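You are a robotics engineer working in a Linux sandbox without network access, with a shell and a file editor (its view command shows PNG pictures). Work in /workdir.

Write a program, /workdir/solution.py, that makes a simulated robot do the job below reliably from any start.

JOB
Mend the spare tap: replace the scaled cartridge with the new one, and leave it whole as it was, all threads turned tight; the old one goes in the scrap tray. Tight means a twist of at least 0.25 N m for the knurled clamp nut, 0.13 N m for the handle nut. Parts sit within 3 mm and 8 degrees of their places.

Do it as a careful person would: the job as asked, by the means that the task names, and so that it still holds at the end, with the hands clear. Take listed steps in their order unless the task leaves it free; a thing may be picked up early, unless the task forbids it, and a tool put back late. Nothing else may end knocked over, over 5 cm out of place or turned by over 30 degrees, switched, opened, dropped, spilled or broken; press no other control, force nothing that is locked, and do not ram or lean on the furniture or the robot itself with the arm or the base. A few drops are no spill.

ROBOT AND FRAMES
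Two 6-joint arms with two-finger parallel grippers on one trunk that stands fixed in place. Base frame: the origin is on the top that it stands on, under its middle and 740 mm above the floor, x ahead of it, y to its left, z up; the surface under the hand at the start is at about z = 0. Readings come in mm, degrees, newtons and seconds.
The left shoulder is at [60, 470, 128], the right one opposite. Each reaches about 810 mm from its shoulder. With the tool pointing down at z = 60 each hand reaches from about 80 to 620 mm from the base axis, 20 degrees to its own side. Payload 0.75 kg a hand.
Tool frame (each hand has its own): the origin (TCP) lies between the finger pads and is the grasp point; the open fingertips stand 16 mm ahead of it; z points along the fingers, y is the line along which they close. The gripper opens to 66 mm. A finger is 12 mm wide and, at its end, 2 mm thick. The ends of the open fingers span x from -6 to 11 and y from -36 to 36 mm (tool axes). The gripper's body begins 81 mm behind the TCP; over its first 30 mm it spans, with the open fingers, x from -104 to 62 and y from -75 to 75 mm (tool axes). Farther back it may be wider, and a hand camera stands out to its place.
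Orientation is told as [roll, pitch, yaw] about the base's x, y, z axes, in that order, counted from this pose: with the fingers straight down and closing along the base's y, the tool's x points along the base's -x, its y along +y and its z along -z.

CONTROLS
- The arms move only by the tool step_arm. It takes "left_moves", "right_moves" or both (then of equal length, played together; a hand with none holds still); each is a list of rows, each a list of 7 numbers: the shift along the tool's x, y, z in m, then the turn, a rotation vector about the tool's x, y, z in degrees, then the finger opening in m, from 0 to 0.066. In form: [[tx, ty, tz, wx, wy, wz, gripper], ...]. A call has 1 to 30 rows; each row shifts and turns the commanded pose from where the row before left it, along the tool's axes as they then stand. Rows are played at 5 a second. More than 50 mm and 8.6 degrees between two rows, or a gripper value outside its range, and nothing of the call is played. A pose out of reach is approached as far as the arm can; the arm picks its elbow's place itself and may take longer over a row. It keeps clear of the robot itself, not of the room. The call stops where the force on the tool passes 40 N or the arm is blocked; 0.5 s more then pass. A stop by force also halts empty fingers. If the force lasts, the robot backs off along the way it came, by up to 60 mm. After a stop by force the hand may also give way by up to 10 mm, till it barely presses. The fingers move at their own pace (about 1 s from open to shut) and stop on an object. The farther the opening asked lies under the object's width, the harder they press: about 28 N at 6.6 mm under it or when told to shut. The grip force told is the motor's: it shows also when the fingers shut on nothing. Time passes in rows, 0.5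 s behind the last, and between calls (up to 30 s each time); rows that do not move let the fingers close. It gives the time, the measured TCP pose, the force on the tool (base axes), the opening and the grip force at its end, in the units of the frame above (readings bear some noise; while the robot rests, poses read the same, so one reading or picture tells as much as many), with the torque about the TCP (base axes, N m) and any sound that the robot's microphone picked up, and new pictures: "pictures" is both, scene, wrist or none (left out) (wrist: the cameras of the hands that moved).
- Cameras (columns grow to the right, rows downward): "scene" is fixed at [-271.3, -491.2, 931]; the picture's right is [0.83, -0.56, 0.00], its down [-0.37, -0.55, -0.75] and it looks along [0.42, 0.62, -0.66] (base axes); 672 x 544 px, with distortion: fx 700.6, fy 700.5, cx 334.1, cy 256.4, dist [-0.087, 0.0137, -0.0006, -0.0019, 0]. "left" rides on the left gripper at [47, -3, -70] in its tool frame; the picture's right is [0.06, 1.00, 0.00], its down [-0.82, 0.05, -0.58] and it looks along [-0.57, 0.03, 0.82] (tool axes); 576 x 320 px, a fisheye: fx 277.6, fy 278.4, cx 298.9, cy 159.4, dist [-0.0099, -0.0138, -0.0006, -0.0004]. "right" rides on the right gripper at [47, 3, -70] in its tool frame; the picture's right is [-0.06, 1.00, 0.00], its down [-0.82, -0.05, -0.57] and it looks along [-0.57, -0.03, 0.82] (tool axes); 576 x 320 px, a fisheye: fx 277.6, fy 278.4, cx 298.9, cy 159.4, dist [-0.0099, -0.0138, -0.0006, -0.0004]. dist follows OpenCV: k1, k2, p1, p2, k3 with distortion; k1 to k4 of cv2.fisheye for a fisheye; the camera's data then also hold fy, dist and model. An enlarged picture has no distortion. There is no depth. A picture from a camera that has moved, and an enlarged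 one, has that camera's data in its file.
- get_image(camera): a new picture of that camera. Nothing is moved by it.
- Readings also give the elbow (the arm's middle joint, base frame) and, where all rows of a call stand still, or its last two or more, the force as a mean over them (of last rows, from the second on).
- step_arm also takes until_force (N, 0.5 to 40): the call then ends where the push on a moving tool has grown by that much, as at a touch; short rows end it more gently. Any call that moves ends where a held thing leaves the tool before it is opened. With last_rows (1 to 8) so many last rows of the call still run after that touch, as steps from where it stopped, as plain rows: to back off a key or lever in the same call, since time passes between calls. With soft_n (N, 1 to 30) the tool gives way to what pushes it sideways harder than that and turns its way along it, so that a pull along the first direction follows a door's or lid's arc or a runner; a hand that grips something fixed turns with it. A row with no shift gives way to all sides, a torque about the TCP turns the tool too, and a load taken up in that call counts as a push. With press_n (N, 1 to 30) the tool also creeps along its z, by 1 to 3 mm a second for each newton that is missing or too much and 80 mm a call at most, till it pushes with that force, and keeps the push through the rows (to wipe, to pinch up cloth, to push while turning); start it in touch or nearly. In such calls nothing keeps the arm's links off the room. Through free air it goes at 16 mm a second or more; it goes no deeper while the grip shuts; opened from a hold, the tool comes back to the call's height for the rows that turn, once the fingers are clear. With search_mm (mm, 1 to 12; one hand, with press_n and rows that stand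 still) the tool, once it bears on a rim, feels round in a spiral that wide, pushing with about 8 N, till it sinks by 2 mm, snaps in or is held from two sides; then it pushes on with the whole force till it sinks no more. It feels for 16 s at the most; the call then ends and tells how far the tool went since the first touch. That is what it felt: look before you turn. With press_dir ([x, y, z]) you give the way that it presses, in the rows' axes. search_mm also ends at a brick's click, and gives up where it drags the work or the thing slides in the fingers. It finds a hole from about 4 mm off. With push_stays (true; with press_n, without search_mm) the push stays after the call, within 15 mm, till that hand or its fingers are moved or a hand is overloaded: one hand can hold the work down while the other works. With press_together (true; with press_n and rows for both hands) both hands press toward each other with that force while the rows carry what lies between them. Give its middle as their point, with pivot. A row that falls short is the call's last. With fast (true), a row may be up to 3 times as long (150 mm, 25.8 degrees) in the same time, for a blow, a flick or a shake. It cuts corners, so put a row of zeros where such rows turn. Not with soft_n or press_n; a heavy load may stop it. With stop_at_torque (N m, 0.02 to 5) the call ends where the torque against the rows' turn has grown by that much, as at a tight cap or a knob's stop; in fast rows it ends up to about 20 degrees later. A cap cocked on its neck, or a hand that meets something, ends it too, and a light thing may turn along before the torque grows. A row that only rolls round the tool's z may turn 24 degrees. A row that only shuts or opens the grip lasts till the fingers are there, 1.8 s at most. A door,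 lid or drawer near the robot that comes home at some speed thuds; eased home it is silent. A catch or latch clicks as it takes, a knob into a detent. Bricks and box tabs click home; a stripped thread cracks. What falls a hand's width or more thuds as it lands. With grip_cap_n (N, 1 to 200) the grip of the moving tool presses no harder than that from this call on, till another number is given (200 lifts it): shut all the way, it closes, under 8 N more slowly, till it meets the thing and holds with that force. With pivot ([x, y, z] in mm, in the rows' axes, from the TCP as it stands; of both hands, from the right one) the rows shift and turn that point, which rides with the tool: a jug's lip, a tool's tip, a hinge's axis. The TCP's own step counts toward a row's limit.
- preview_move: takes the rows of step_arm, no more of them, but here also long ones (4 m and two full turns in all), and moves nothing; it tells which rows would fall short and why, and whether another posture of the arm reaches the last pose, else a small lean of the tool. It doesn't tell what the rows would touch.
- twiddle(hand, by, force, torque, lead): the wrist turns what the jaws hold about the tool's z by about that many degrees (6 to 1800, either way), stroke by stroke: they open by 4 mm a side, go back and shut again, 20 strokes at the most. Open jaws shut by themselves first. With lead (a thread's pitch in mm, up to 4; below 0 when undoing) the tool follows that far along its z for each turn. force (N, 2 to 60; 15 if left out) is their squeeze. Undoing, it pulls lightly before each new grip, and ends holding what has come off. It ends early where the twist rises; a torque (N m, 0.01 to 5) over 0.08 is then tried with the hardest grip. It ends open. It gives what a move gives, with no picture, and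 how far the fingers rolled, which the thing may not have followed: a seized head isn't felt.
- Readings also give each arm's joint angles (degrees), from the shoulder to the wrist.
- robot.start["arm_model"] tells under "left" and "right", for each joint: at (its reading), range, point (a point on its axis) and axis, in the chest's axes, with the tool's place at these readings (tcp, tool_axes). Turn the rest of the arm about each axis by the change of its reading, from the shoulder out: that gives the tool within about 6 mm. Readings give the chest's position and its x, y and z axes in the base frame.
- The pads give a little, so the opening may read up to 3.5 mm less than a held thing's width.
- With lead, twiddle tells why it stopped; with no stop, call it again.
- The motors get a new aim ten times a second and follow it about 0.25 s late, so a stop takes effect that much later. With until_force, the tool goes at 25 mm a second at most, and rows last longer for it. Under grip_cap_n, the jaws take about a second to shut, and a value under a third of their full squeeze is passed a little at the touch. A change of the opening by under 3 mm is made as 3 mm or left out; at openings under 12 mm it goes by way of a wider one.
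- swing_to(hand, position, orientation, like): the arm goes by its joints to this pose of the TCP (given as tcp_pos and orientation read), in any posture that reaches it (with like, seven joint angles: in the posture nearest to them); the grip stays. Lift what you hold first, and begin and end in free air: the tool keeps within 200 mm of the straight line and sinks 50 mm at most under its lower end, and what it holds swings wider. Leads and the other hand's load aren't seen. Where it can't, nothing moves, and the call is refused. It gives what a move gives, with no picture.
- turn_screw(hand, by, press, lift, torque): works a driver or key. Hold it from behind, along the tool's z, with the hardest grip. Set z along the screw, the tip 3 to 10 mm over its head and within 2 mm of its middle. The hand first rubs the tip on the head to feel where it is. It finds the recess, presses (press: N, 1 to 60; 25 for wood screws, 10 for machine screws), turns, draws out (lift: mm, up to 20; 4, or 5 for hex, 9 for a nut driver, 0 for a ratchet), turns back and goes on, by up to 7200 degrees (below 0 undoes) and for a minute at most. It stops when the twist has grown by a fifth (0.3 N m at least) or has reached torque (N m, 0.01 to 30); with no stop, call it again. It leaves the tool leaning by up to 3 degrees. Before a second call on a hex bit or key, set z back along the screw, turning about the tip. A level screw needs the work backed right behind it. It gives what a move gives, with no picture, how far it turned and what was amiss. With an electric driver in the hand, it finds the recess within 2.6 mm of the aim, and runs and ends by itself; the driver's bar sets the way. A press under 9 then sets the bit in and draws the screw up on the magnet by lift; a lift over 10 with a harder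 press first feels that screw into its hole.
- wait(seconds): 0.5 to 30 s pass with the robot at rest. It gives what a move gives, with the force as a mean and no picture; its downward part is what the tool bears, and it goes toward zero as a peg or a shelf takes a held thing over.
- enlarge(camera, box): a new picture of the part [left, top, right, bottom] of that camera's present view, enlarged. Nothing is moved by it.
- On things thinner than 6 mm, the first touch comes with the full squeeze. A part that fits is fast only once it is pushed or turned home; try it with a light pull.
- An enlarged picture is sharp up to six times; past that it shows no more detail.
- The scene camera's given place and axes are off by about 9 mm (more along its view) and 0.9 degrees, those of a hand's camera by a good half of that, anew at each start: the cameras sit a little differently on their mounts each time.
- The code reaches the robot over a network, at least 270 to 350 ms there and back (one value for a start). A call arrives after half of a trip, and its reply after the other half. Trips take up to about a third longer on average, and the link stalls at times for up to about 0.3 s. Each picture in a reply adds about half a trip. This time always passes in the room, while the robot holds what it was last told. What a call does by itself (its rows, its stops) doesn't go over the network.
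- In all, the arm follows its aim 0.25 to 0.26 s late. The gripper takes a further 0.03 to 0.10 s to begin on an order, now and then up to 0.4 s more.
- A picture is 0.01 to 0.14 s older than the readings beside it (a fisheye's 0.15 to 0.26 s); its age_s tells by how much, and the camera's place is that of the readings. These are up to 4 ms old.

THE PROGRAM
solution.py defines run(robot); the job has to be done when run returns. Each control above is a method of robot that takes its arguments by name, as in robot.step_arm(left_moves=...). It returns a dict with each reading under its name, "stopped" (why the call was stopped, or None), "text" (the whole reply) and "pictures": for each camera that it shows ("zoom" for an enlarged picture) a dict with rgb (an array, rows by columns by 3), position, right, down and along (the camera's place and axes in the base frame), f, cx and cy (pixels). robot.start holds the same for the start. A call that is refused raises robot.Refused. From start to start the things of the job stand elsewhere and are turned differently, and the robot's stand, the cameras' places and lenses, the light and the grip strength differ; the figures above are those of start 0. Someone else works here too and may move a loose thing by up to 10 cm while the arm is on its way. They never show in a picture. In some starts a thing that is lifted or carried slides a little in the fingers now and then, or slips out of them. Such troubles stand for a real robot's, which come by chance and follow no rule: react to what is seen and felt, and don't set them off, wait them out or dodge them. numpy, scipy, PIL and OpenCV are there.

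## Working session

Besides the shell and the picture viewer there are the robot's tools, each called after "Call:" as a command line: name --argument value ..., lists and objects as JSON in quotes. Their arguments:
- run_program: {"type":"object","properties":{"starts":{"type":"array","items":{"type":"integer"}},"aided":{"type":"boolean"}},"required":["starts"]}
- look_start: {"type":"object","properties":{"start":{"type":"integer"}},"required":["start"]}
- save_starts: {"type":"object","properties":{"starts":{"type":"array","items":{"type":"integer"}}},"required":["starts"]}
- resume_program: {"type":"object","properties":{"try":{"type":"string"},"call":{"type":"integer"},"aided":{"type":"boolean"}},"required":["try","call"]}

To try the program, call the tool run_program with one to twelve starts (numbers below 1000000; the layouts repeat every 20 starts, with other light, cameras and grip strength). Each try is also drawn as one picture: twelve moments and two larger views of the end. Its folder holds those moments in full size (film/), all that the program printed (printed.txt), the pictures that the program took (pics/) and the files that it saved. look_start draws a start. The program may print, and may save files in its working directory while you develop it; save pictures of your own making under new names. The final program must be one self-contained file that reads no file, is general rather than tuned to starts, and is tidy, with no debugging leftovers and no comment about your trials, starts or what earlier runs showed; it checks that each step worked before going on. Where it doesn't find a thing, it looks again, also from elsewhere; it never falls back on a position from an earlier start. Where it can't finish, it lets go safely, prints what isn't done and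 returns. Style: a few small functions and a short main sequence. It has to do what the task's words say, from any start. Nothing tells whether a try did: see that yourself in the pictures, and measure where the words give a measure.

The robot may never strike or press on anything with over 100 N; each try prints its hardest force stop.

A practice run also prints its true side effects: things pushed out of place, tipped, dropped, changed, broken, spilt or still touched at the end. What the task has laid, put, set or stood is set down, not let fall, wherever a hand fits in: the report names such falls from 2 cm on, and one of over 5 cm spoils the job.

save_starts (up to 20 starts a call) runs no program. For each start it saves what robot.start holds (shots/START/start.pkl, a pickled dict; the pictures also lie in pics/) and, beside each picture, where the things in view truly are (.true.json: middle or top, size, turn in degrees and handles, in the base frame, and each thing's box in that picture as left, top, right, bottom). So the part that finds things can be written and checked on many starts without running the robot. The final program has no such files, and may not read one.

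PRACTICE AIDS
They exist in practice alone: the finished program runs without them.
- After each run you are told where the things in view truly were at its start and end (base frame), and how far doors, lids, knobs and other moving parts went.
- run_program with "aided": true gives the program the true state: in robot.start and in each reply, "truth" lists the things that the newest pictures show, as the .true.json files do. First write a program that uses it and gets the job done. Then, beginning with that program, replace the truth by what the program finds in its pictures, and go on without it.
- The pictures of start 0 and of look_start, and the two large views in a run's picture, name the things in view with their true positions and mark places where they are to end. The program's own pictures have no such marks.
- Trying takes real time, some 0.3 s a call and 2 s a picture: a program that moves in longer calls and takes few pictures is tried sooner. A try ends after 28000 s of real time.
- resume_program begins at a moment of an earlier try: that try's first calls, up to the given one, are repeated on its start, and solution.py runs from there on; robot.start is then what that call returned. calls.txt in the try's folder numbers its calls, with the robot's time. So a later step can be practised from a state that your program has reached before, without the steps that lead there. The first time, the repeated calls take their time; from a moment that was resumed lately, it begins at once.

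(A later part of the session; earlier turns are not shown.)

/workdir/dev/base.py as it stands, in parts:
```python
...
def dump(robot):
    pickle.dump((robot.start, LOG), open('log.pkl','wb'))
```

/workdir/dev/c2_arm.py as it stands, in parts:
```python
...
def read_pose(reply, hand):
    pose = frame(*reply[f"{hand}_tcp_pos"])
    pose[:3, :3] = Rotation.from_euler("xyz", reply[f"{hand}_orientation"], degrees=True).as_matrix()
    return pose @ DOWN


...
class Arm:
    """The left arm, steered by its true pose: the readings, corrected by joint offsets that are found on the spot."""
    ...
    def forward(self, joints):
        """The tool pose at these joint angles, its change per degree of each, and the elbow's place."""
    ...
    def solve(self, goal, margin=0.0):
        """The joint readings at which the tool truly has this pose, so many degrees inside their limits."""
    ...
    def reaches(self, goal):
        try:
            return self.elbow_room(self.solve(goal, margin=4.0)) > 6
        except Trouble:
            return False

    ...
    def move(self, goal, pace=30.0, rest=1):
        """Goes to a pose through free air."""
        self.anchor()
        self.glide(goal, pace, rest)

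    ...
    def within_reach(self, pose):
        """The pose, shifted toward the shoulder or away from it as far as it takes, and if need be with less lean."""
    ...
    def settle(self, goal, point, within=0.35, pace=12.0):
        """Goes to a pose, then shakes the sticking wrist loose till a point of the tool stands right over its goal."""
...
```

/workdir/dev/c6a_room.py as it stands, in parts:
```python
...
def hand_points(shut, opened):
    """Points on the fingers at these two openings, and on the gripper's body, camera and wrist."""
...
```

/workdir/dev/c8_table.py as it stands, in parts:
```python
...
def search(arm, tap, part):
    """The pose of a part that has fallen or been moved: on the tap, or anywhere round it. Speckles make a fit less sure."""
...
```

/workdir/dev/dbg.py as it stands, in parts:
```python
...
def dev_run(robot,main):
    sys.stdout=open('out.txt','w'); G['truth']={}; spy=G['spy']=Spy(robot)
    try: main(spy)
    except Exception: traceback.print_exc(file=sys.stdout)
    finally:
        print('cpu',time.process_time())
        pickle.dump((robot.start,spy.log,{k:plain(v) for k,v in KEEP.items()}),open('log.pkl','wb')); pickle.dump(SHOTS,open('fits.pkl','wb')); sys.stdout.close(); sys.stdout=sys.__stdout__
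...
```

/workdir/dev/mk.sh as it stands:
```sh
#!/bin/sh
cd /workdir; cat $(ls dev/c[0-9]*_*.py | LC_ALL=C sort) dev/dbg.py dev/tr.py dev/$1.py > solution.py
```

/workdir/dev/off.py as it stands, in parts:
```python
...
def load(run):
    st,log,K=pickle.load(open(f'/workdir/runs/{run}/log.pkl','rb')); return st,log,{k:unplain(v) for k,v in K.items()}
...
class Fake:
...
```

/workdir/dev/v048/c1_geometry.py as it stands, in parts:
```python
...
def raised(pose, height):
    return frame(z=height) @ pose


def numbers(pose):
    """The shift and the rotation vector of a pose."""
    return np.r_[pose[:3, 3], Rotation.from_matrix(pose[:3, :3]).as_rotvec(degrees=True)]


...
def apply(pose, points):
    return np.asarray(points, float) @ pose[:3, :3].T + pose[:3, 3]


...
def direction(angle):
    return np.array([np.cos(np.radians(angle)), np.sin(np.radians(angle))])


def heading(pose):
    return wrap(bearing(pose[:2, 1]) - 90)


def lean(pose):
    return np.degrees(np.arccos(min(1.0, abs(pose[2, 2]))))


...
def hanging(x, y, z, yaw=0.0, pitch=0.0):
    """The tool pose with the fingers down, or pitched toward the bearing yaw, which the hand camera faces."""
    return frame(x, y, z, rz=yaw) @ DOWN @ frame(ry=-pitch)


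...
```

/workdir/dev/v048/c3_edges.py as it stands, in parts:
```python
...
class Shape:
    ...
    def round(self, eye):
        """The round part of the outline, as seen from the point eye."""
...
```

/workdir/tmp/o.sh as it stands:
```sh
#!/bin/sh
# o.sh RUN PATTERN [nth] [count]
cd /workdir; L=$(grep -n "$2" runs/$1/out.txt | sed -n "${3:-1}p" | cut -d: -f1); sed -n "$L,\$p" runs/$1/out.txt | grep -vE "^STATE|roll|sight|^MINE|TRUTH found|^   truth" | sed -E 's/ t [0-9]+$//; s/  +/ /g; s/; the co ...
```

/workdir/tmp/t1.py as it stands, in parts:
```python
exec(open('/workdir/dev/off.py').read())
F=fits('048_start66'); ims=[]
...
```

```bash
cd /workdir; sh tmp/o.sh 049_start105 "TRUTH fell" 2 16 190; grep -E "^MINE  aim|^TRUTH set|^TRUTH fell|way_up|inspect" runs/049_start107/out.txt | sed -E 's/ t [0-9]+$//; s/  +/ /g; s/\. / /g; s/way_up -> \(\[[^]]*\],/ way/' | tail -n +8 | cut -c1-90 | head -60
```

```text
TRUTH fell handle [-84 179 14.] tilt 90 yaw -146.0
 recognise handle [119.86 250.92 0 0 0 0 ] -> (None, 0) n 177
 recognise handle [ -2.41 115.96 0 0 0 0 ] -> (None, 0) n 185
 recognise handle [-20.73 17.57 0 0 0 0 ] -> ([ -48.41 28.4 5.66 -3.82 10.76 -160.89], 0.17) n 191
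 recognise handle [182.37 381.91 0 0 0 0 ] -> ([161.79 355.48 19.41 -48.76 -78.57 -38.13], 0.74) n 199
search handle -> [161.79 355.48 19.41 -48.76 -78.57 -38.13] n 199
 way_up -> ([161.79 355.48 19.41 -48.76 -78.57 -38.13], [ 14.86 75.62 14.7 -55.59 -87.26 87.26], False) n 200
 close_on -> None n 212
 fit 5 handle off [ 14.49 -0.23 11.22 -0.25 -12.53 -0.45] share 0.68
 inspect handle -> True n 216
 lift handle [ 14.86 75.62 14.7 -55.59 -87.26 87.26] -> None n 216
 pick_up RAISES Trouble('there is no free spot for the handle') n 216
Mishap: there is no free spot for the handle.
TROUBLE n 216 p [-52.01 204.87 138.11] tilt [ -0.14 -31.04] yaw -146.4 F [-0.5 -0.3 -3.9] M [-0.04 -0.13 0.03] w 8.1 dz 1.68
 loosen -> True n 218
 empty_hand RAISES Trouble('there is no free spot for the handle') n 219
TRUTH set handle [-210 28 9.] tilt 8 yaw -150.0
  way [ 0 0 23 127.28 -127.28 -0 ], True) n 217
TRUTH fell handle [-122 11 10.] tilt 177 yaw -42.0
  way [ 0 -0 -3 -0 0 105.], False) n 248
MINE aim handle [-150 -20 10.42] tilt 178 yaw 15
 inspect handle -> False n 264
TRUTH set handle [-152 -17 10.] tilt 177 yaw 16.0
  way [-0 -0 -3 -0 0 75.], False) n 286
MINE aim handle [-150 -20 10.42] tilt 178 yaw 0
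 inspect handle -> True n 305
TRUTH set handle [-153 -16 10.] tilt 177 yaw 3.0
  way [-0 -0 -3 -0 0 75.], False) n 323
MINE aim handle [-150 -20 10.42] tilt 178 yaw 0
 inspect handle -> True n 357
TRUTH set handle [-153 -17 10.] tilt 177 yaw 3.0
  way [-0 -0 -3 -0 0 75.], False) n 375
MINE aim handle [-150 -20 10.42] tilt 178 yaw 0
 inspect handle -> True n 397
TRUTH set handle [-151 -15 10.] tilt 177 yaw 3.0
  way [-0 -0 -3 -0 0 75.], False) n 421
MINE aim handle [-150 -20 10.42] tilt 178 yaw 0
 inspect handle -> True n 434
TRUTH set handle [-150 -18 10.] tilt 177 yaw -1.0
  way [-0 -0 -3 -0 0 75.], False) n 450
MINE aim handle [-150 -20 10.42] tilt 178 yaw 0
 inspect handle -> True n 463
TRUTH set handle [-151 -18 10.] tilt 177 yaw 1.0
  way [-0 -0 -3 -0 0 75.], False) n 480
MINE aim handle [-150 -20 10.42] tilt 178 yaw 0
 inspect handle -> False n 491
TRUTH set handle [-150 -20 10.] tilt 177 yaw 0.0
  way [ 0 75.62 -0.16 19.61 -19.61 88.44], False) n 521
 inspect handle -> True n 537
MINE aim handle [-150 -20 47.19] tilt 56 yaw 60
 inspect handle -> True n 542
TRUTH set handle [-137 -22 9.] tilt 8 yaw -123.0
  way [ 0 0 23 142.8 -109.58 0 ], True) n 564
MINE aim handle [-205 25 8.74] tilt 8 yaw -40
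 inspect handle -> False n 583
TRUTH set handle [-205 24 9.] tilt 8 yaw 139.0
```

```bash
cd /workdir; tail -6 runs/049_start109/out.txt | cut -c1-200
cat > dev/e18.py <<'E'
def main(robot):
    a=Arm(robot); rng=np.random.default_rng(1); a.elbow_limit=900; out=[]
    a.move(hanging(230,340,260,0),rest=2); here=a.forward(a.aim)[0]
    t0=time.time()
    while len(out)<900:
        r,b=rng.uniform(90,270),rng.uniform(-135,10); goal=hanging(*a.shoulder+r*direction(b),rng.uniform(15,130),rng.uniform(0,360),rng.uniform(-65,70))
        if apply(goal,hand_points(0,40))[:,2].min()<3 or not a.reaches(goal): continue
        try:
            J=a.solve(goal); up=a.solve(a.within_reach(raised(goal,225-goal[2,3])))
        except Trouble: continue
        js=np.r_[np.linspace(a.aim,up,9),np.linspace(up,J,11)[1:]]; poses=[a.forward(j)[0] for j in js]
        rows=[[*(s[:3]/1000).tolist(),*s[3:].tolist(),0.04] for s in (numbers(inv(p)@q) for p,q in zip(poses,poses[1:]))]
        try: rep=robot.r.preview_move(left_moves=rows)
        except robot.Refused as e: print('refused',e); continue
        out.append((js,rep['text']))
        if len(out)<12: print(J,rep['text'][:700],list(rep))
    pickle.dump(out,open('prev.pkl','wb'))
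def run(robot): dev_run(robot,main)
E
sh dev/mk.sh e18
```

```text
    self.move(self.within_reach(frame(z=height - self.pose[2, 3]) @ self.pose), pace / 2)
              ~~~~~~~~~~~~~~~~~^^^^^^^^^^^^^^^^^^^^^^^^^^^^^^^^^^^^^^^^^^^^^^^
  File "solution.py", line 312, in within_reach
    raise Trouble("a pose is out of reach")
<run_path>.Trouble: a pose is out of reach
cpu 160.67627331
```

Call:
run_program --starts '[101]' --aided true

```text
start 101: the program ran to its end; ended at 354 s after 901 calls; force stops 0; side effects: none; picture: runs/050_start101/film.png
truly, at the start (base frame, mm): new cartridge middle [110.0, 24.0, 41.0], turned -101.0 degrees; tap handle middle [270.0, 187.0, 154.0], turned -180.0 degrees; dome cover middle [270.0, 152.0, 117.0], turned 180.0 degrees; handle nut middle [270.0, 153.0, 174.0], turned -180.0 degrees; scrap top [343.0, -82.0, 4.0], turned -56.0 degrees; sediment cartridge middle [305.0, -332.0, 50.0], turned -90.0 degrees; water filter base middle [270.0, -568.0, 34.0], turned -90.0 degrees; carbon cartridge middle [205.0, -332.0, 50.0], turned -90.0 degrees; mineral cartridge middle [405.0, -332.0, 50.0], turned -90.0 degrees; housing seal middle [405.0, -477.0, 19.0], turned -90.0 degrees; spare tap body middle [270.0, 193.0, 58.0], turned 180.0 degrees; housing seal middle [405.0, -567.0, 19.0], turned -90.0 degrees; seal rest middle [405.0, -567.0, 8.0], turned -90.0 degrees; leaflet middle [576.0, -567.0, 133.0], turned -90.0 degrees; housing seal middle [405.0, -658.0, 19.0], turned -90.0 degrees; flow knob middle [325.0, -253.0, 13.0], turned -90.0 degrees
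truly, at the end (base frame, mm): new cartridge middle [110.0, 24.0, 41.0], turned -101.0 degrees; tap handle middle [270.0, 187.0, 154.0], turned -180.0 degrees; dome cover middle [270.0, 152.0, 117.0], turned 180.0 degrees; handle nut middle [270.0, 153.0, 174.0], turned -180.0 degrees; scrap top [343.0, -82.0, 4.0], turned -56.0 degrees; spare tap body middle [270.0, 193.0, 58.0], turned 180.0 degrees; sediment cartridge middle [305.0, -332.0, 50.0], turned -90.0 degrees; water filter base middle [270.0, -568.0, 34.0], turned -90.0 degrees; carbon cartridge middle [205.0, -332.0, 50.0], turned -90.0 degrees; mineral cartridge middle [405.0, -332.0, 50.0], turned -90.0 degrees; housing seal middle [405.0, -477.0, 19.0], turned -90.0 degrees; housing seal middle [405.0, -567.0, 19.0], turned -90.0 degrees; seal rest middle [405.0, -567.0, 8.0], turned -90.0 degrees; leaflet middle [576.0, -567.0, 133.0], turned -90.0 degrees; housing seal middle [405.0, -658.0, 19.0], turned -90.0 degrees; flow knob middle [325.0, -253.0, 13.0], turned -90.0 degrees
```

```bash
cd /workdir; head -c 1500 runs/050_start101/out.txt; echo; python3 - <<'E'
import pickle,re,collections
O=pickle.load(open('/workdir/runs/050_start101/prev.pkl','rb'))
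C=collections.Counter(re.sub(r'[-\d.]+','#',t)[:230] for j,t in O)
for k,v in C.most_common(8): print(v,k)
E
tail -14 runs/049_start109/out.txt | cut -c1-160 | head -9
```

```text
  # 1 step_arm ['the left upper arm leant on something, up to 34 N']
[  3.52  -2.45 138.17  -6.3   66.65 -11.37] every row is in reach ['stopped', 'text', 'every row is in reach', 'truth', 'pictures']
[ 93.68 -15.54 171.99 -59.19  71.87 -23.07] left hand would fall short: row 15, 16, 17, 18 (row 15: the arm would meet the robot's body; short by 15.0 mm and 0.0 degrees; no clear posture reaches the last pose from here) ['stopped', 'text', 'left hand would fall short', 'truth', 'pictures']
[ 62.03   2.33 126.99  -5.96  74.22 -11.36] every row is in reach ['stopped', 'text', 'every row is in reach', 'truth', 'pictures']
[134.1   12.1  135.4  -46.27  86.23 154.55] every row is in reach ['stopped', 'text', 'every row is in reach', 'truth', 'pictures']
[ 85.83  23.58 123.14 -32.81  93.56 160.95] every row is in reach ['stopped', 'text', 'every row is in reach', 'truth', 'pictures']
[133.66 -36.75 151.82 -17.24  55.36  61.88] every row is in reach ['stopped', 'text', 'every row is in reach', 'truth', 'pictures']
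[ 41.92   1.87 132.56 -31.67  85.16 149.84] every row is in reach ['stopped', 'text', 'every row is in reach', 'truth', 'pictures']
[ 89.37  -3.53 132.78 -25.71  89.83 151.92] every row is in reach ['stopped', 'text', 'every row is in reach', 'truth', 'pictures']
[ 39.16   9.43 128.41 -20.06  77.62 -21.39] every row is in reach ['stopped', 'text', 'every row is in reach', 'truth', 'pictures']
[  54.08  -35.18  143.92    6.4    84.39 -155.15] every row is in reach ['stopped',
680 every row is in reach
66 left hand would fall short: row # (row #: the arm would meet the robot's body; short by # mm and # degrees; no clear posture reaches the last pose from here; it does with the tool turned by [#, #, #] degrees about the base axes)
39 left hand would fall short: row #, #, #, # (row #: the arm would meet the robot's body; short by # mm and # degrees; no clear posture reaches the last pose from here)
29 left hand would fall short: row #, #, # (row #: the arm would meet the robot's body; short by # mm and # degrees; no clear posture reaches the last pose from here)
28 left hand would fall short: row #, # (row #: the arm would meet the robot's body; short by # mm and # degrees; no clear posture reaches the last pose from here)
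24 left hand would fall short: row #, # (row #: the arm would meet the robot's body; short by # mm and # degrees; no clear posture reaches the last pose from here; it does with the tool turned by [#, #, #] degrees about the base axes
19 left hand would fall short: row #, #, #, #, # (row #: the arm would meet the robot's body; short by # mm and # degrees; no clear posture reaches the last pose from here)
6 left hand would fall short: row # (row #: the arm would meet the robot's body; short by # mm and # degrees; no clear posture reaches the last pose from here)
Traceback (most recent call last):
  File "solution.py", line 1734, in dev_run
    try: main(spy)
         ~~~~^^^^^
  File "solution.py", line 1836, in main
    a.travel(a.within_reach(tap.pose@hanging(x,y,CARRY,90-40*s,pitch)),CARRY); print('DROP at',round(x),round(y),pitch,'n',robot.n)
    ~~~~~~~~^^^^^^^^^^^^^^^^^^^^^^^^^^^^^^^^^^^^^^^^^^^^^^^^^^^^^^^^^^^^^^^^^
  File "solution.py", line 300, in travel
    self.move(self.within_reach(frame(z=height - self.pose[2, 3]) @ self.pose), pace / 2)
```

```bash
cd /workdir; cat > tmp/t4.py <<'E'
exec(open('/workdir/dev/off.py').read())
import re
from scipy.optimize import differential_evolution
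st,log,K=load('050_start101'); a=Arm(Fake(st))
O=pickle.load(open('runs/050_start101/prev.pkl','rb'))
X=[];Y=[];J=[]
for js,t in O:
    m=re.search(r'short: row ([\d, ]+)',t); bad=[int(x) for x in m.group(1).replace(',',' ').split()] if m else []
    for k in range(12,19):
        if bad and k>min(bad): break
        X.append(a.forward(js[k])[0]); Y.append(k in bad); J.append(js[k])
X=np.array(X);Y=np.array(Y);J=np.array(J); print(len(Y),Y.sum(),a.shoulder)
pickle.dump((X,Y,J,a.shoulder),open('tmp/prev2.pkl','wb'))
def dist(P,H,r=0):
    W=np.einsum('nij,pj->npi',X[:,:3,:3],P)+X[:,None,:3,3]
    return np.hypot(np.maximum(0,norm(W[...,:2]-a.shoulder,axis=2)-r),np.maximum(0,W[...,2]-H))
def rep(tag,f):
    th=np.sort(f[Y]); print(tag,'bad pct 50/90/99/100',np.percentile(f[Y],[50,90,99,100]),'ok below those',[(f[~Y]<v).sum() for v in np.percentile(f[Y],[50,90,99,100])])
rep('j4',-J[:,2])
HP=hand_points(0,40)
for H in (100,150,190,250): rep('hand H%d'%H,dist(HP,H).min(1))
for z in (16,-30,-60,-90,-120,-170): rep('axis %d'%z,dist(np.array([[0,0,z]]),170).min(1))
def f(p):
    P=np.array([[p[0],0,p[1]],[p[2],0,p[3]],[p[7],0,p[8]]]); return (dist(P,p[4])-[0,p[5],p[6]]).min(1)
def cost(p):
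    v=f(p); th=np.percentile(v[Y],98); return np.maximum(0,th-v[~Y]).sum()
r=differential_evolution(cost,[(-60,60),(-200,20),(-60,60),(-200,20),(50,300),(-60,60),(-60,60),(-60,60),(-200,20)],maxiter=60,popsize=10,seed=1,polish=False); print(r.x,r.fun); rep('fit',f(r.x))
E
python3 tmp/t4.py
```

```text
5965 219 [ 60.  469.8]
j4 bad pct 50/90/99/100 [-149.52 -139.73 -134.01 -131.44] ok below those [np.int64(496), np.int64(1748), np.int64(2813), np.int64(3299)]
hand H100 bad pct 50/90/99/100 [ 83.21 105.95 118.1  123.95] ok below those [np.int64(246), np.int64(876), np.int64(1357), np.int64(1583)]
hand H150 bad pct 50/90/99/100 [ 67.46  93.12 113.95 118.31] ok below those [np.int64(240), np.int64(1049), np.int64(1933), np.int64(2100)]
hand H190 bad pct 50/90/99/100 [ 60.89  90.51 113.49 118.31] ok below those [np.int64(310), np.int64(1332), np.int64(2299), np.int64(2484)]
hand H250 bad pct 50/90/99/100 [ 58.18  90.51 113.49 118.31] ok below those [np.int64(454), np.int64(1604), np.int64(2553), np.int64(2721)]
axis 16 bad pct 50/90/99/100 [138.86 191.   257.05 263.77] ok below those [np.int64(574), np.int64(2181), np.int64(4758), np.int64(5038)]
axis -30 bad pct 50/90/99/100 [145.03 173.38 225.91 229.18] ok below those [np.int64(473), np.int64(1250), np.int64(3507), np.int64(3622)]
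axis -60 bad pct 50/90/99/100 [148.65 173.48 206.   208.44] ok below those [np.int64(396), np.int64(1100), np.int64(2551), np.int64(2660)]
axis -90 bad pct 50/90/99/100 [151.79 181.22 201.94 208.21] ok below those [np.int64(286), np.int64(1200), np.int64(2083), np.int64(2359)]
axis -120 bad pct 50/90/99/100 [156.24 192.35 224.22 232.77] ok below those [np.int64(246), np.int64(1336), np.int64(2704), np.int64(3056)]
axis -170 bad pct 50/90/99/100 [173.72 227.11 263.03 274.7 ] ok below those [np.int64(347), np.int64(1939), np.int64(3305), np.int64(3739)]
[  -5.34  -68.41    3.51  -43.14   50.21   26.39   22.76  -49.   -157.65] 2580.3680042891456
fit bad pct 50/90/99/100 [136.52 147.45 152.25 157.44] ok below those [np.int64(64), np.int64(197), np.int64(319), np.int64(459)]
```

```bash
cd /workdir; cat > tmp/t5.py <<'E'
exec(open('/workdir/dev/off.py').read())
from scipy.optimize import differential_evolution
X,Y,J,sh=pickle.load(open('tmp/prev2.pkl','rb'))
keep=norm(X[:,:2,3]-sh,axis=1)<300; X,Y,J=X[keep],Y[keep],J[keep]
def rep(tag,f):
    print(tag,'bad pct 50/90/97/100',np.percentile(f[Y],[50,90,97,100]),'ok below those',[int((f[~Y]<v).sum()) for v in np.percentile(f[Y],[50,90,97,100])],'min ok',np.percentile(f[~Y],[0,1]))
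def f(p):
    P=np.array([[p[0],0,p[1]],[p[2],p[9],p[3]],[p[2],-p[9],p[3]],[p[7],0,p[8]]]); W=np.einsum('nij,pj->npi',X[:,:3,:3],P)+X[:,None,:3,3]
    d=np.maximum(0,abs(W[...,:2]-sh-p[10:12])-p[12:14])
    return (np.hypot(np.maximum(0,norm(d,axis=2)-p[14]),np.maximum(0,W[...,2]-p[4]))-[0,p[5],p[5],p[6]]).min(1)
def cost(p):
    v=f(p); th=np.percentile(v[Y],97); return np.maximum(0,th+3-v[~Y]).sum()
r=differential_evolution(cost,[(-40,40),(-80,20),(-60,60),(-200,-40),(0,250),(-60,60),(-60,60),(-90,60),(-200,-40),(0,70),(-30,30),(-30,30),(0,80),(0,80),(0,80)],maxiter=150,popsize=8,seed=2,polish=False); print(r.x,r.fun); rep('fit',f(r.x))
v=f(r.x); o=np.argsort(-v*Y)[:8]
for k in o: print(v[k].round(),X[k][:3,3]-[*sh,0],heading(X[k]).round(),lean(X[k]).round(),J[k].round())
E
time python3 tmp/t5.py
```

```text
[   2.01  -34.3     2.75  -47.89   62.12  -23.69  -25.66  -87.1  -108.29   35.98   -0.88   26.33    7.94   26.2    71.11] 1379.9345641574662
fit bad pct 50/90/97/100 [ 88.08  97.42  98.93 116.54] ok below those [19, 109, 131, 632] min ok [71.92 92.71]
117.0 [ 97.17 -44.93 157.61] 53.0 56.0 [ 91. -27. 147. -31. 107. 148.]
110.0 [  10.17 -161.    132.6 ] -132.0 61.0 [  14.  -31.  159.   50.   91. -135.]
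103.0 [  10.92 -141.19   98.56] -126.0 16.0 [ 97. -27. 143.  -8.  78. -26.]
103.0 [134.48 -61.73 101.87] -102.0 9.0 [ 35. -35. 146.  -8.  72. -63.]
103.0 [ -59.76 -129.35   96.04] 116.0 31.0 [  93.  -17.  140.   15.   84. -156.]
101.0 [ 101.81 -109.17   98.78] 47.0 21.0 [ 21. -32. 148.  20.  74.  61.]
99.0 [ 54.81 -98.74 140.33] 21.0 66.0 [125. -13. 148. -32. 104. 156.]
99.0 [   5.32 -181.74   61.82] -25.0 34.0 [126. -22. 154. -39.  61. 125.]
real	3m34.491s
user	2m37.708s
sys	0m14.884s
```

```bash
cd /workdir; cat > tmp/t6.py <<'E'
exec(open('/workdir/dev/off.py').read())
X,Y,J,sh=pickle.load(open('tmp/prev2.pkl','rb'))
st,log,K=load('049_start101'); a=Arm(Fake(st))
X=np.r_[X,[read_pose(log[n-1][2],'left') for n in (392,425,464,480)]]; Y=np.r_[Y,[True]*4]
def d(P,H,R):
    W=np.einsum('nij,pj->npi',X[:,:3,:3],np.array(P,float))+X[:,None,:3,3]-[*sh,H]
    return np.hypot(norm(W[...,:2],axis=2)-R,np.maximum(0,W[...,2]))
for P,H,R,off in (([(0,0,-35),(-87,0,-108)],62,75,[0,25]),([(0,0,-35),(-87,0,-108),(0,36,-48),(0,-36,-48)],62,75,[0,25,24,24]),([(0,0,-35),(-62,0,-108)],62,75,[0,0]),([(0,0,-35),(-62,0,-108)],62,0,[0,0]),([(0,0,-35),(-62,0,-108)],30,0,[0,0]),([(0,0,-35),(-62,0,-100),(0,0,-100)],50,40,[0,0,0])):
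    v=(d(P,H,R)+off).min(1); q=np.percentile(v[Y],[50,90,97,100]); print(q,[int((v[~Y]<x).sum()) for x in q],v[-4:])
E
python3 tmp/t6.py
```

```text
[ 89.55 100.08 102.85 118.96] [26, 145, 201, 678] [102.94 103.36 111.75 101.54]
[ 88.73  98.69 101.56 118.96] [20, 122, 180, 692] [100.12 103.36 101.8   99.95]
[ 87.99  99.96 102.72 118.96] [30, 180, 232, 711] [102.94 103.36  97.81 101.54]
[151.42 168.1  174.38 185.17] [89, 369, 545, 938] [175.32 167.15 170.63 172.59]
[166.61 179.34 182.63 186.51] [58, 239, 317, 404] [184.41 182.58 179.2  183.08]
[122.36 135.26 138.22 145.19] [49, 226, 290, 493] [139.94 138.27 132.54 136.69]
```

```bash
cd /workdir; cat > tmp/t7.py <<'E'
exec(open('/workdir/dev/off.py').read())
X,Y,J,sh=pickle.load(open('tmp/prev2.pkl','rb'))
def d(X,P,H,R):
    W=np.einsum('nij,pj->npi',X[:,:3,:3],np.array(P,float))+X[:,None,:3,3]-[*sh,H]
    return np.hypot(norm(W[...,:2],axis=2)-R,np.maximum(0,W[...,2]))
P=[(0,0,-35),(-87,0,-108)]
D=d(X,P,62,75)+[0,25]
print('bad by finger point',np.sort(D[Y&(D[:,0]<D[:,1]),0])[-12:],(Y&(D[:,0]<D[:,1])).sum())
print('bad by body point',np.sort(D[Y&(D[:,0]>D[:,1]),1])[-12:])
for k in np.nonzero(Y&(D[:,0]<D[:,1])&(D[:,0]>96))[0]: print(D[k],X[k][:3,3]-[*sh,0],heading(X[k]).round(),lean(X[k]).round(),J[k].round())
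out=[]
for run in sorted(os.listdir('runs')):
    if run[:3] not in('046','048'): continue
    import re
    T=[]
    st,log,K=pickle.load(open(f'runs/{run}/log.pkl','rb'))
    T=np.array([read_pose(r,'left') for n,k,r in log if n=='step_arm' and 'left_tcp_pos' in r]); v=(d(T,P,62,75)+[0,25]); k=v.min(1).argmin()
    print(run[-2:],v[k].round(),T[k][:3,3].round(),round(heading(T[k])),end=' | ')
E
python3 tmp/t7.py
```

```text
bad by finger point [101.21 101.22 101.45 101.8  101.81 101.94 102.68 102.8  105.16 110.17 110.41 118.96] 196
bad by body point [ 88.    88.29  88.53  88.71  91.54  91.97  92.08  92.68  93.16  93.33  99.23 100.09]
[101.45 177.98] [ 101.81 -109.17   98.78] 47.0 21.0 [ 21. -32. 148.  20.  74.  61.]
[ 97.49 214.53] [ -81.99 -114.05  100.47] -60.0 5.0 [133. -41. 149.  -5.  70.  75.]
[101.02 221.59] [120.86 -70.36  99.5 ] -77.0 17.0 [ 43. -28. 143.  -9.  78. -30.]
[101.8  226.17] [  10.92 -141.19   98.56] -126.0 16.0 [ 97. -27. 143.  -8.  78. -26.]
[ 98.27 218.27] [120.54 -51.44  96.09] -49.0 45.0 [ 37.  -4. 135.  -9.  94. -10.]
[ 97.26 207.18] [  53.09 -128.67  100.91] -164.0 20.0 [  42.  -33.  147.   18.   77. -128.]
[ 99.77 197.17] [ 140.53 -102.52   41.97] -102.0 1.0 [ 35. -23. 151.   1.  51. -69.]
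[ 99.4  219.92] [-14.1  -63.43 132.32] -149.0 34.0 [ 55. -38. 148.  14. 101. -90.]
[ 96.7  177.86] [ -35.5  -156.9    72.07] 170.0 20.0 [125. -25. 149. -20.  66. -55.]
[ 99.12 223.14] [113.19 -99.19  74.47] -1.0 30.0 [ 25. -11. 139.  12.  80.  19.]
[ 99.97 186.75] [128.48 -90.8   83.98] -127.0 6.0 [ 43. -33. 148.  -7.  65. -81.]
[ 97.53 212.43] [135.89   2.82 105.04] -94.0 25.0 [ -32.  -32.  147.   21.   80. -133.]
[100.14 234.78] [ 89.58 -84.22 134.99] 14.0 54.0 [118. -33. 155. -37.  99. 140.]
[105.16 206.46] [134.48 -61.73 101.87] -102.0 9.0 [ 35. -35. 146.  -8.  72. -63.]
[ 96.69 209.4 ] [ -87.38 -130.58   93.45] 153.0 52.0 [  75.  -11.  148.   36.   85. -150.]
[ 97.17 218.26] [137.27  -7.39  97.29] 44.0 14.0 [ -9. -30. 145.   8.  76.  33.]
[ 97.32 197.34] [144.95 -21.01  77.04] 124.0 44.0 [ 32.  -3. 137. -17.  87. 163.]
[101.21 208.64] [ 117.87 -127.83   27.26] 4.0 6.0 [ 42. -17. 150.   6.  51.  42.]
[ 97.85 202.32] [ 125.17 -140.46   31.23] -40.0 26.0 [ 55. -35. 166. -16.  24.  28.]
[ 99.82 214.35] [129.33 -47.71  95.96] -153.0 51.0 [  -5.   -2.  135.   17.   95. -164.]
[ 99.8  118.41] [ -66.15 -165.66   82.95] 5.0 59.0 [ 55.  -9. 155.  49.  79.  30.]
[118.96 255.23] [ 97.17 -44.93 157.61] 53.0 56.0 [ 91. -27. 147. -31. 107. 148.]
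[101.22 203.88] [ 132.51 -114.63   71.93] -112.0 40.0 [  -1.  -18.  152.   39.   70. -134.]
[102.8  178.01] [  74.63 -184.14   57.5 ] -109.0 60.0 [   9.   -8.  165.   68.   67. -156.]
[ 99.9 199. ] [183.51  22.99  59.59] 59.0 40.0 [ 36. -24. 159. -48.  59. 126.]
[ 99.17 209.35] [  85.13 -113.83  101.1 ] 41.0 21.0 [ 79. -32. 147. -19.  76. 126.]
[ 98.61 213.13] [115.02 -96.76  86.84] -99.0 11.0 [ 51. -29. 146.  -9.  71. -45.]
[ 98.57 196.33] [ 120.99 -119.93   27.91] -109.0 12.0 [ 56. -16. 150. -12.  53. -46.]
[100.4  195.21] [159.36 -87.25  53.44] -92.0 36.0 [ -10.  -19.  155.   41.   60. -129.]
[110.41 232.43] [  10.17 -161.    132.6 ] -132.0 61.0 [  14.  -31.  159.   50.   91. -135.]
[100.94 210.75] [134.81  16.15 100.81] -126.0 36.0 [ -29.  -14.  139.   15.   88. -159.]
[101.81 131.56] [  66.47 -173.86   48.5 ] 45.0 54.0 [ 18.  -2. 154.  50.  70.  27.]
[100.74 203.24] [ -19.28 -170.51   72.5 ] -19.0 37.0 [135. -18. 150. -35.  70. 135.]
[100.81 195.67] [141.22 -30.32  99.54] 66.0 17.0 [ -9. -32. 146.  15.  75.  52.]
[110.17 180.03] [  38.06 -186.71   23.79] -150.0 35.0 [  43.   -8.  153.   43.   55. -139.]
[101.94 205.12] [ -59.76 -129.35   96.04] 116.0 31.0 [  93.  -17.  140.   15.   84. -156.]
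[102.68 201.52] [   5.32 -181.74   61.82] -25.0 34.0 [126. -22. 154. -39.  61. 125.]
[100.05 232.1 ] [ 54.81 -98.74 140.33] 21.0 66.0 [125. -13. 148. -32. 104. 156.]
48 [120. 245.] [254. 447.  30.] 4 | 49 [162. 279.] [299. 448.  21.] 2 | 50 [183. 169.] [ 93. 211.  26.] 51 | 51 [182. 302.] [306. 399.  22.] -2 | 52 [131. 252.] [253. 398.  30.] -1 | 53 [130. 248.] [254. 401.  18.] -2 | 54 [120. 244.] [253. 448.  27.] 3 | 55 [132. 260.] [254. 402.  47.] -3 | 56 [121. 241.] [255. 448.  20.] -2 | 57 [130. 160.] [252. 397.  19.] 89 | 58 [130. 250.] [252. 398.  28.] 2 | 59 [132. 162.] [253. 395.  19.] 87 | 60 [120. 246.] [252. 449.  29.] 0 | 61 [132. 255.] [255. 404.  21.] -9 | 62 [171. 291.] [304. 449.  20.] 2 | 63 [131. 246.] [254. 395.  19.] 1 | 64 [129. 249.] [252. 404.  19.] -2 | 65 [118. 248.] [250. 447.  51.] 2 | 66 [129. 249.] [251. 399.  27.] 0 | 67 [142. 107.] [254. 369.  19.] 138 | 71 [177. 296.] [302. 403.  19.] -2 | 73 [ 90. 205.] [196. 387.  18.] 12 | 87 [176. 291.] [301. 393.  26.] 2 | 91 [175. 294.] [300. 403.  18.] -2 | 
```

```bash
cd /workdir; cat > tmp/t8.py <<'E'
exec(open('/workdir/dev/off.py').read())
for run in sorted(os.listdir('runs')):
    if run[:3] not in('046','048','049'): continue
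    st,log,K=pickle.load(open(f'runs/{run}/log.pkl','rb'))
    R=[(k,r) for n,k,r in log if n=='step_arm' and 'left_moves' in k]
    kick=np.array([r['left_contact_force']+r['left_tcp_pos'] for k,r in R if len(k['left_moves'])==2 and np.abs(k['left_moves'][1][:6]).max()>0])
    air=np.array([r['left_contact_force']+r['left_tcp_pos'] for k,r in R if r['left_tcp_pos'][2]>205])
    print(run[-3:],'kick Fz %.0f lat %.0f'%(kick[:,2].max(),norm(kick[:,:2],axis=1).max()),'air Fz %.0f lat %.0f'%(air[:,2].max(),norm(air[:,:2],axis=1).max()),end=' | ')
E
python3 tmp/t8.py
```

```text
t48 kick Fz 3 lat 8 air Fz 4 lat 12 | t49 kick Fz 3 lat 9 air Fz 6 lat 14 | t50 kick Fz 3 lat 7 air Fz 4 lat 11 | t51 kick Fz 3 lat 8 air Fz 24 lat 27 | t52 kick Fz 3 lat 8 air Fz 5 lat 14 | t53 kick Fz 3 lat 8 air Fz 4 lat 21 | t54 kick Fz 3 lat 6 air Fz 5 lat 10 | t55 kick Fz 3 lat 9 air Fz 5 lat 12 | t56 kick Fz 3 lat 6 air Fz 4 lat 8 | t57 kick Fz 4 lat 10 air Fz 5 lat 15 | t58 kick Fz 3 lat 10 air Fz 5 lat 13 | t59 kick Fz 3 lat 8 air Fz 4 lat 11 | t60 kick Fz 3 lat 8 air Fz 6 lat 11 | t61 kick Fz 3 lat 8 air Fz 4 lat 16 | t62 kick Fz 4 lat 9 air Fz 5 lat 13 | t63 kick Fz 4 lat 8 air Fz 5 lat 15 | t64 kick Fz 3 lat 8 air Fz 5 lat 13 | t65 kick Fz 3 lat 6 air Fz 4 lat 9 | t66 kick Fz 3 lat 10 air Fz 6 lat 14 | t67 kick Fz 3 lat 10 air Fz 6 lat 14 | t71 kick Fz 4 lat 9 air Fz 5 lat 16 | t73 kick Fz 3 lat 8 air Fz 4 lat 14 | t87 kick Fz 4 lat 7 air Fz 6 lat 14 | t91 kick Fz 3 lat 10 air Fz 6 lat 14 | 100 kick Fz 11 lat 9 air Fz 7 lat 9 | 101 kick Fz 3 lat 6 air Fz 6 lat 9 | 102 kick Fz 3 lat 3 air Fz 6 lat 11 | 103 kick Fz 4 lat 5 air Fz 7 lat 13 | 104 kick Fz 14 lat 16 air Fz 7 lat 10 | 105 kick Fz 2 lat 6 air Fz 4 lat 8 | 106 kick Fz 3 lat 9 air Fz 6 lat 12 | 107 kick Fz 4 lat 7 air Fz 4 lat 12 |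 108 kick Fz 12 lat 6 air Fz 6 lat 9 | 109 kick Fz 8 lat 7 air Fz 7 lat 9 | 110 kick Fz 27 lat 12 air Fz 5 lat 12 | 111 kick Fz 3 lat 9 air Fz 7 lat 13 | 
```

```bash
cd /workdir; for r in 104 109; do L=$(grep -n "Mishap: the handle is not" runs/049_start$r/out.txt | head -1 | cut -d: -f1); sed -n "$((L-9)),$((L+1))p" runs/049_start$r/out.txt | sed -E 's/ t [0-9]+$//; s/  +/ /g; s/\. / /g' | cut -c1-160; echo; done; L=$(grep -n "# 287" runs/049_start110/out.txt | head -1 | cut -d: -f1); sed -n "$((L-16)),$((L+3))p" runs/049_start110/out.txt | sed -E 's/ t [0-9]+$//; s/  +/ /g; s/\. / /g' | cut -c1-160
```

```text
search handle -> [ 80.68 191.61 3.15 -7.89 2.75 -39.68] n 309
MINE found handle [-169.21 66.52 8.98] tilt 8 yaw -39
TRUTH found handle [-168 68 9.] tilt 8 yaw 142.0
 way_up -> ([ 80.68 191.61 3.15 -7.89 2.75 -39.68], [ 0 0 23 127.28 -127.28 -0 ], True) n 310
 fit 16 handle off [-0.26 1.19 -0.88 0.71 -0.23 1.29] share 0.78
 fit 17 handle off [ 0.25 0.61 -1.21 0.94 -0.51 -0.01] share 0.51
 close_on -> None n 321
 lift RAISES Trouble('the handle is not in the fingers') n 322
 pick_up RAISES Trouble('the handle is not in the fingers') n 322
Mishap: the handle is not in the fingers.
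TROUBLE n 322 p [-187.83 45 55.77] tilt [-0.18 7.93] yaw 52.1 F [-0.1 -1 -4.2] M [-0.18 -0.02 0.05] w 25.2 dz 0.16

search handle -> [190.49 293.92 4.53 -6.99 2.6 -38.75] n 153
MINE found handle [-94.78 115.78 11.51] tilt 8 yaw -38
TRUTH found handle [-94 116 9.] tilt 8 yaw 142.0
 way_up -> ([190.49 293.92 4.53 -6.99 2.6 -38.75], [ -1.06 -3.97 22.36 -134.84 -103.47 -17.75], False) n 154
 fit 6 handle off [ 0.76 -1.8 -1.09 0.48 -0.33 0.15] share 0.42
 fit 7 handle off [ 0.07 -0.53 0.09 0.08 0.09 0.34] share 0.27
 fit 8 handle off [ 0.76 -1.8 -1.09 0.48 -0.33 0.15] share 0.42
 fit 9 handle off [ 0.07 -0.53 0.09 0.08 0.09 0.34] share 0.27
 pick_up RAISES Trouble('the handle is not where it was') n 158
Mishap: the handle is not where it was.
TROUBLE n 158 p [-121.03 84.29 79.3 ] tilt [2.33 7.67] yaw -143.1 F [-0.5 -0.7 3.3] M [0.18 0.02 0.04] w 66.0 dz 2.22

 inspect handle -> True n 245
 lift handle [ 0 75.62 -0.16 19.61 -19.61 88.44] -> None n 245
MINE aim handle [-150 -20 35.56] tilt 32 yaw 60
 fit 15 handle off [ 0.84 -0.3 -0.95 -0.01 -0.68 0.23] share 0.75
 inspect handle -> True n 249
 sink -> -4.11 n 260
 set_down -> None n 264
TRUTH set handle [-160 -11 9.] tilt 8 yaw -132.0
 recognise handle [176.31 184.01 0 0 0 0 ] (., .) (., .) -> ([193.17 173.8 4.35 -6.75 -3.18 48.54], 0.76) n 273
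 search handle -> [193.17 173.8 4.35 -6.75 -3.18 48.54] n 273
MINE found handle [-158.83 -12.85 11.49] tilt 7 yaw 48
TRUTH found handle [-160 -11 9.] tilt 8 yaw -132.0
 way_up -> ([193.17 173.8 4.35 -6.75 -3.18 48.54], [ 0 0 23 127.28 -127.28 -0 ], True) n 274
 fit 16 handle off [-0.37 -0.7 -2.52 -0.56 0.01 -0.57] share 0.75
 fit 17 handle off [ 0.11 -0.61 -1.07 0.05 0.07 -0.71] share 0.45
 close_on -> None n 286
 # 287 step_arm ['stopped in row 5 (left hand): the held thing left the tool; the commanded pose is now the measured one']
 lift RAISES Trouble('the arm was stopped (stopped in row 5 (left hand): the held thing left the tool; the commanded pose is now the measured one)') n 287
 pick_up RAISES Trouble('the arm was stopped (stopped in row 5 (left hand): the held thing left the tool; the commanded pose is now the measured one)') n 287
Mishap: the arm was stopped (stopped in row 5 (left hand): the held thing left the tool; the commanded pose is now the measured one).
```

```bash
cd /workdir; for r in 048_start71 048_start73 048_start91 046_start48; do L=$(grep -n "Mishap: the .* is not where" runs/$r/out.txt | head -1 | cut -d: -f1); sed -n "$((L-5)),$((L-1))p" runs/$r/out.txt | grep "fit" | sed -E 's/ t [0-9]+$//; s/  +/ /g; s/\. / /g' | cut -c1-160; echo; done; cat tmp/b1.py | cut -c1-250
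```

```text
 fit 18 clamp nut off [ 0.19 -0.8 -0.04 -0 0.02 -0 ] share 0.05
 fit 19 clamp nut off [ 0.19 0 -0.02 -0.01 -0.01 0 ] share 0.05
 fit 20 clamp nut off [ 0.19 -0.8 -0.04 -0 0.02 -0 ] share 0.05
 fit 21 clamp nut off [ 0.19 0 -0.02 -0.01 -0.01 0 ] share 0.05

STATE refit clamp nut call 528
 fit 28 stop ring off [ 0.34 0.09 0.01 0 0 -0 ] share 0.00
 fit 29 stop ring off [ 0.34 0.09 0.01 0 0 -0 ] share 0.00

STATE refit stop ring call 588
 fit 30 dome cover off [-0.09 -0.44 -0.01 0.1 0.08 0 ] share 0.07
 fit 31 dome cover off [-0.09 -0.44 -0.01 0.1 0.08 0 ] share 0.07

 fit 16 clamp nut off [-0.09 -0.06 0.04 0 0.01 0 ] share 0.04
 fit 17 clamp nut off [ 0.34 -0.08 0.02 -0.01 0.02 -0 ] share 0.03
 fit 18 clamp nut off [-0.09 -0.06 0.04 0 0.01 0 ] share 0.04
 fit 19 clamp nut off [ 6.63 -15.31 0.12 -0.02 0.07 -0 ] share 0.06

exec(open('dev/off.py').read())
import time,collections
st,log,K=load('032_start3'); a=Arm(Fake(st))
LAY=pickle.load(open('tmp/layouts.pkl','rb'))
def setup(s,upto):
    t,new,yaw,tray=LAY[s]
    a.elbow_limit=max(508,t[1]+340); tap=Tap.__new__(Tap); tap.arm=a; tap.drift=np.eye(4); tap.on_slab=frame(*t); tap.tray=frame(*(t+tray),4); tap.strays=[]; tap.tried=[]
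    for p in PARTS: p.pose=tap.pose@frame(z=p.seat)
    NEW.pose=frame(*(t+new),rz=yaw)
    for p in COVERS[:upto]: p.pose=next(places_for(a,tap,p,p.grasp,p.stances[0]))
    return tap
def rel(tap,part,pose): p=inv(tap.pose)@pose; return '(%d,%d,y%d)'%(*(p@part.middle)[:2,3].round(),round(heading(p)))
if __name__=='__main__':
  for s in range(20):
    t=time.time(); tap=setup(s,5); out=[]; p0=NEW.pose
    txt=' '.join(rel(tap,p,p.pose)+'r%.1f/j%d'%(room(tap,p,p.pose,p.grasp),a.solve(p.pose@p.grasp)[5]) for p in (HANDLE,CLAMP_NUT))
    OLD.pose=tap.tray
    for q in range(0,360,90):
        NEW.pose=p0@frame(rz=q)
        try:
            pose,grasp,good=way_up(a,tap,NEW,NEW.grasp if not near_mast(p0) else None); place=None if good else resting_place(a,tap,NEW,grasp)
            o='ok' if place is None else 'L%d>%s'%(lean(pose@grasp),rel(tap,NEW,place))
            if place is not None:
                NEW.pose=place; o+='s%d'%sum(any(usable(a,tap,NEW,NEW.turned(NEW.pose,NEW.grasp,[u]))) for u in (90,0,-90,180,45,-45))
            out.append(o)
        except Trouble as e: out.append('FAIL')
    print(s,txt,sorted(set(out)),'%.1fs'%(time.time()-t))
```

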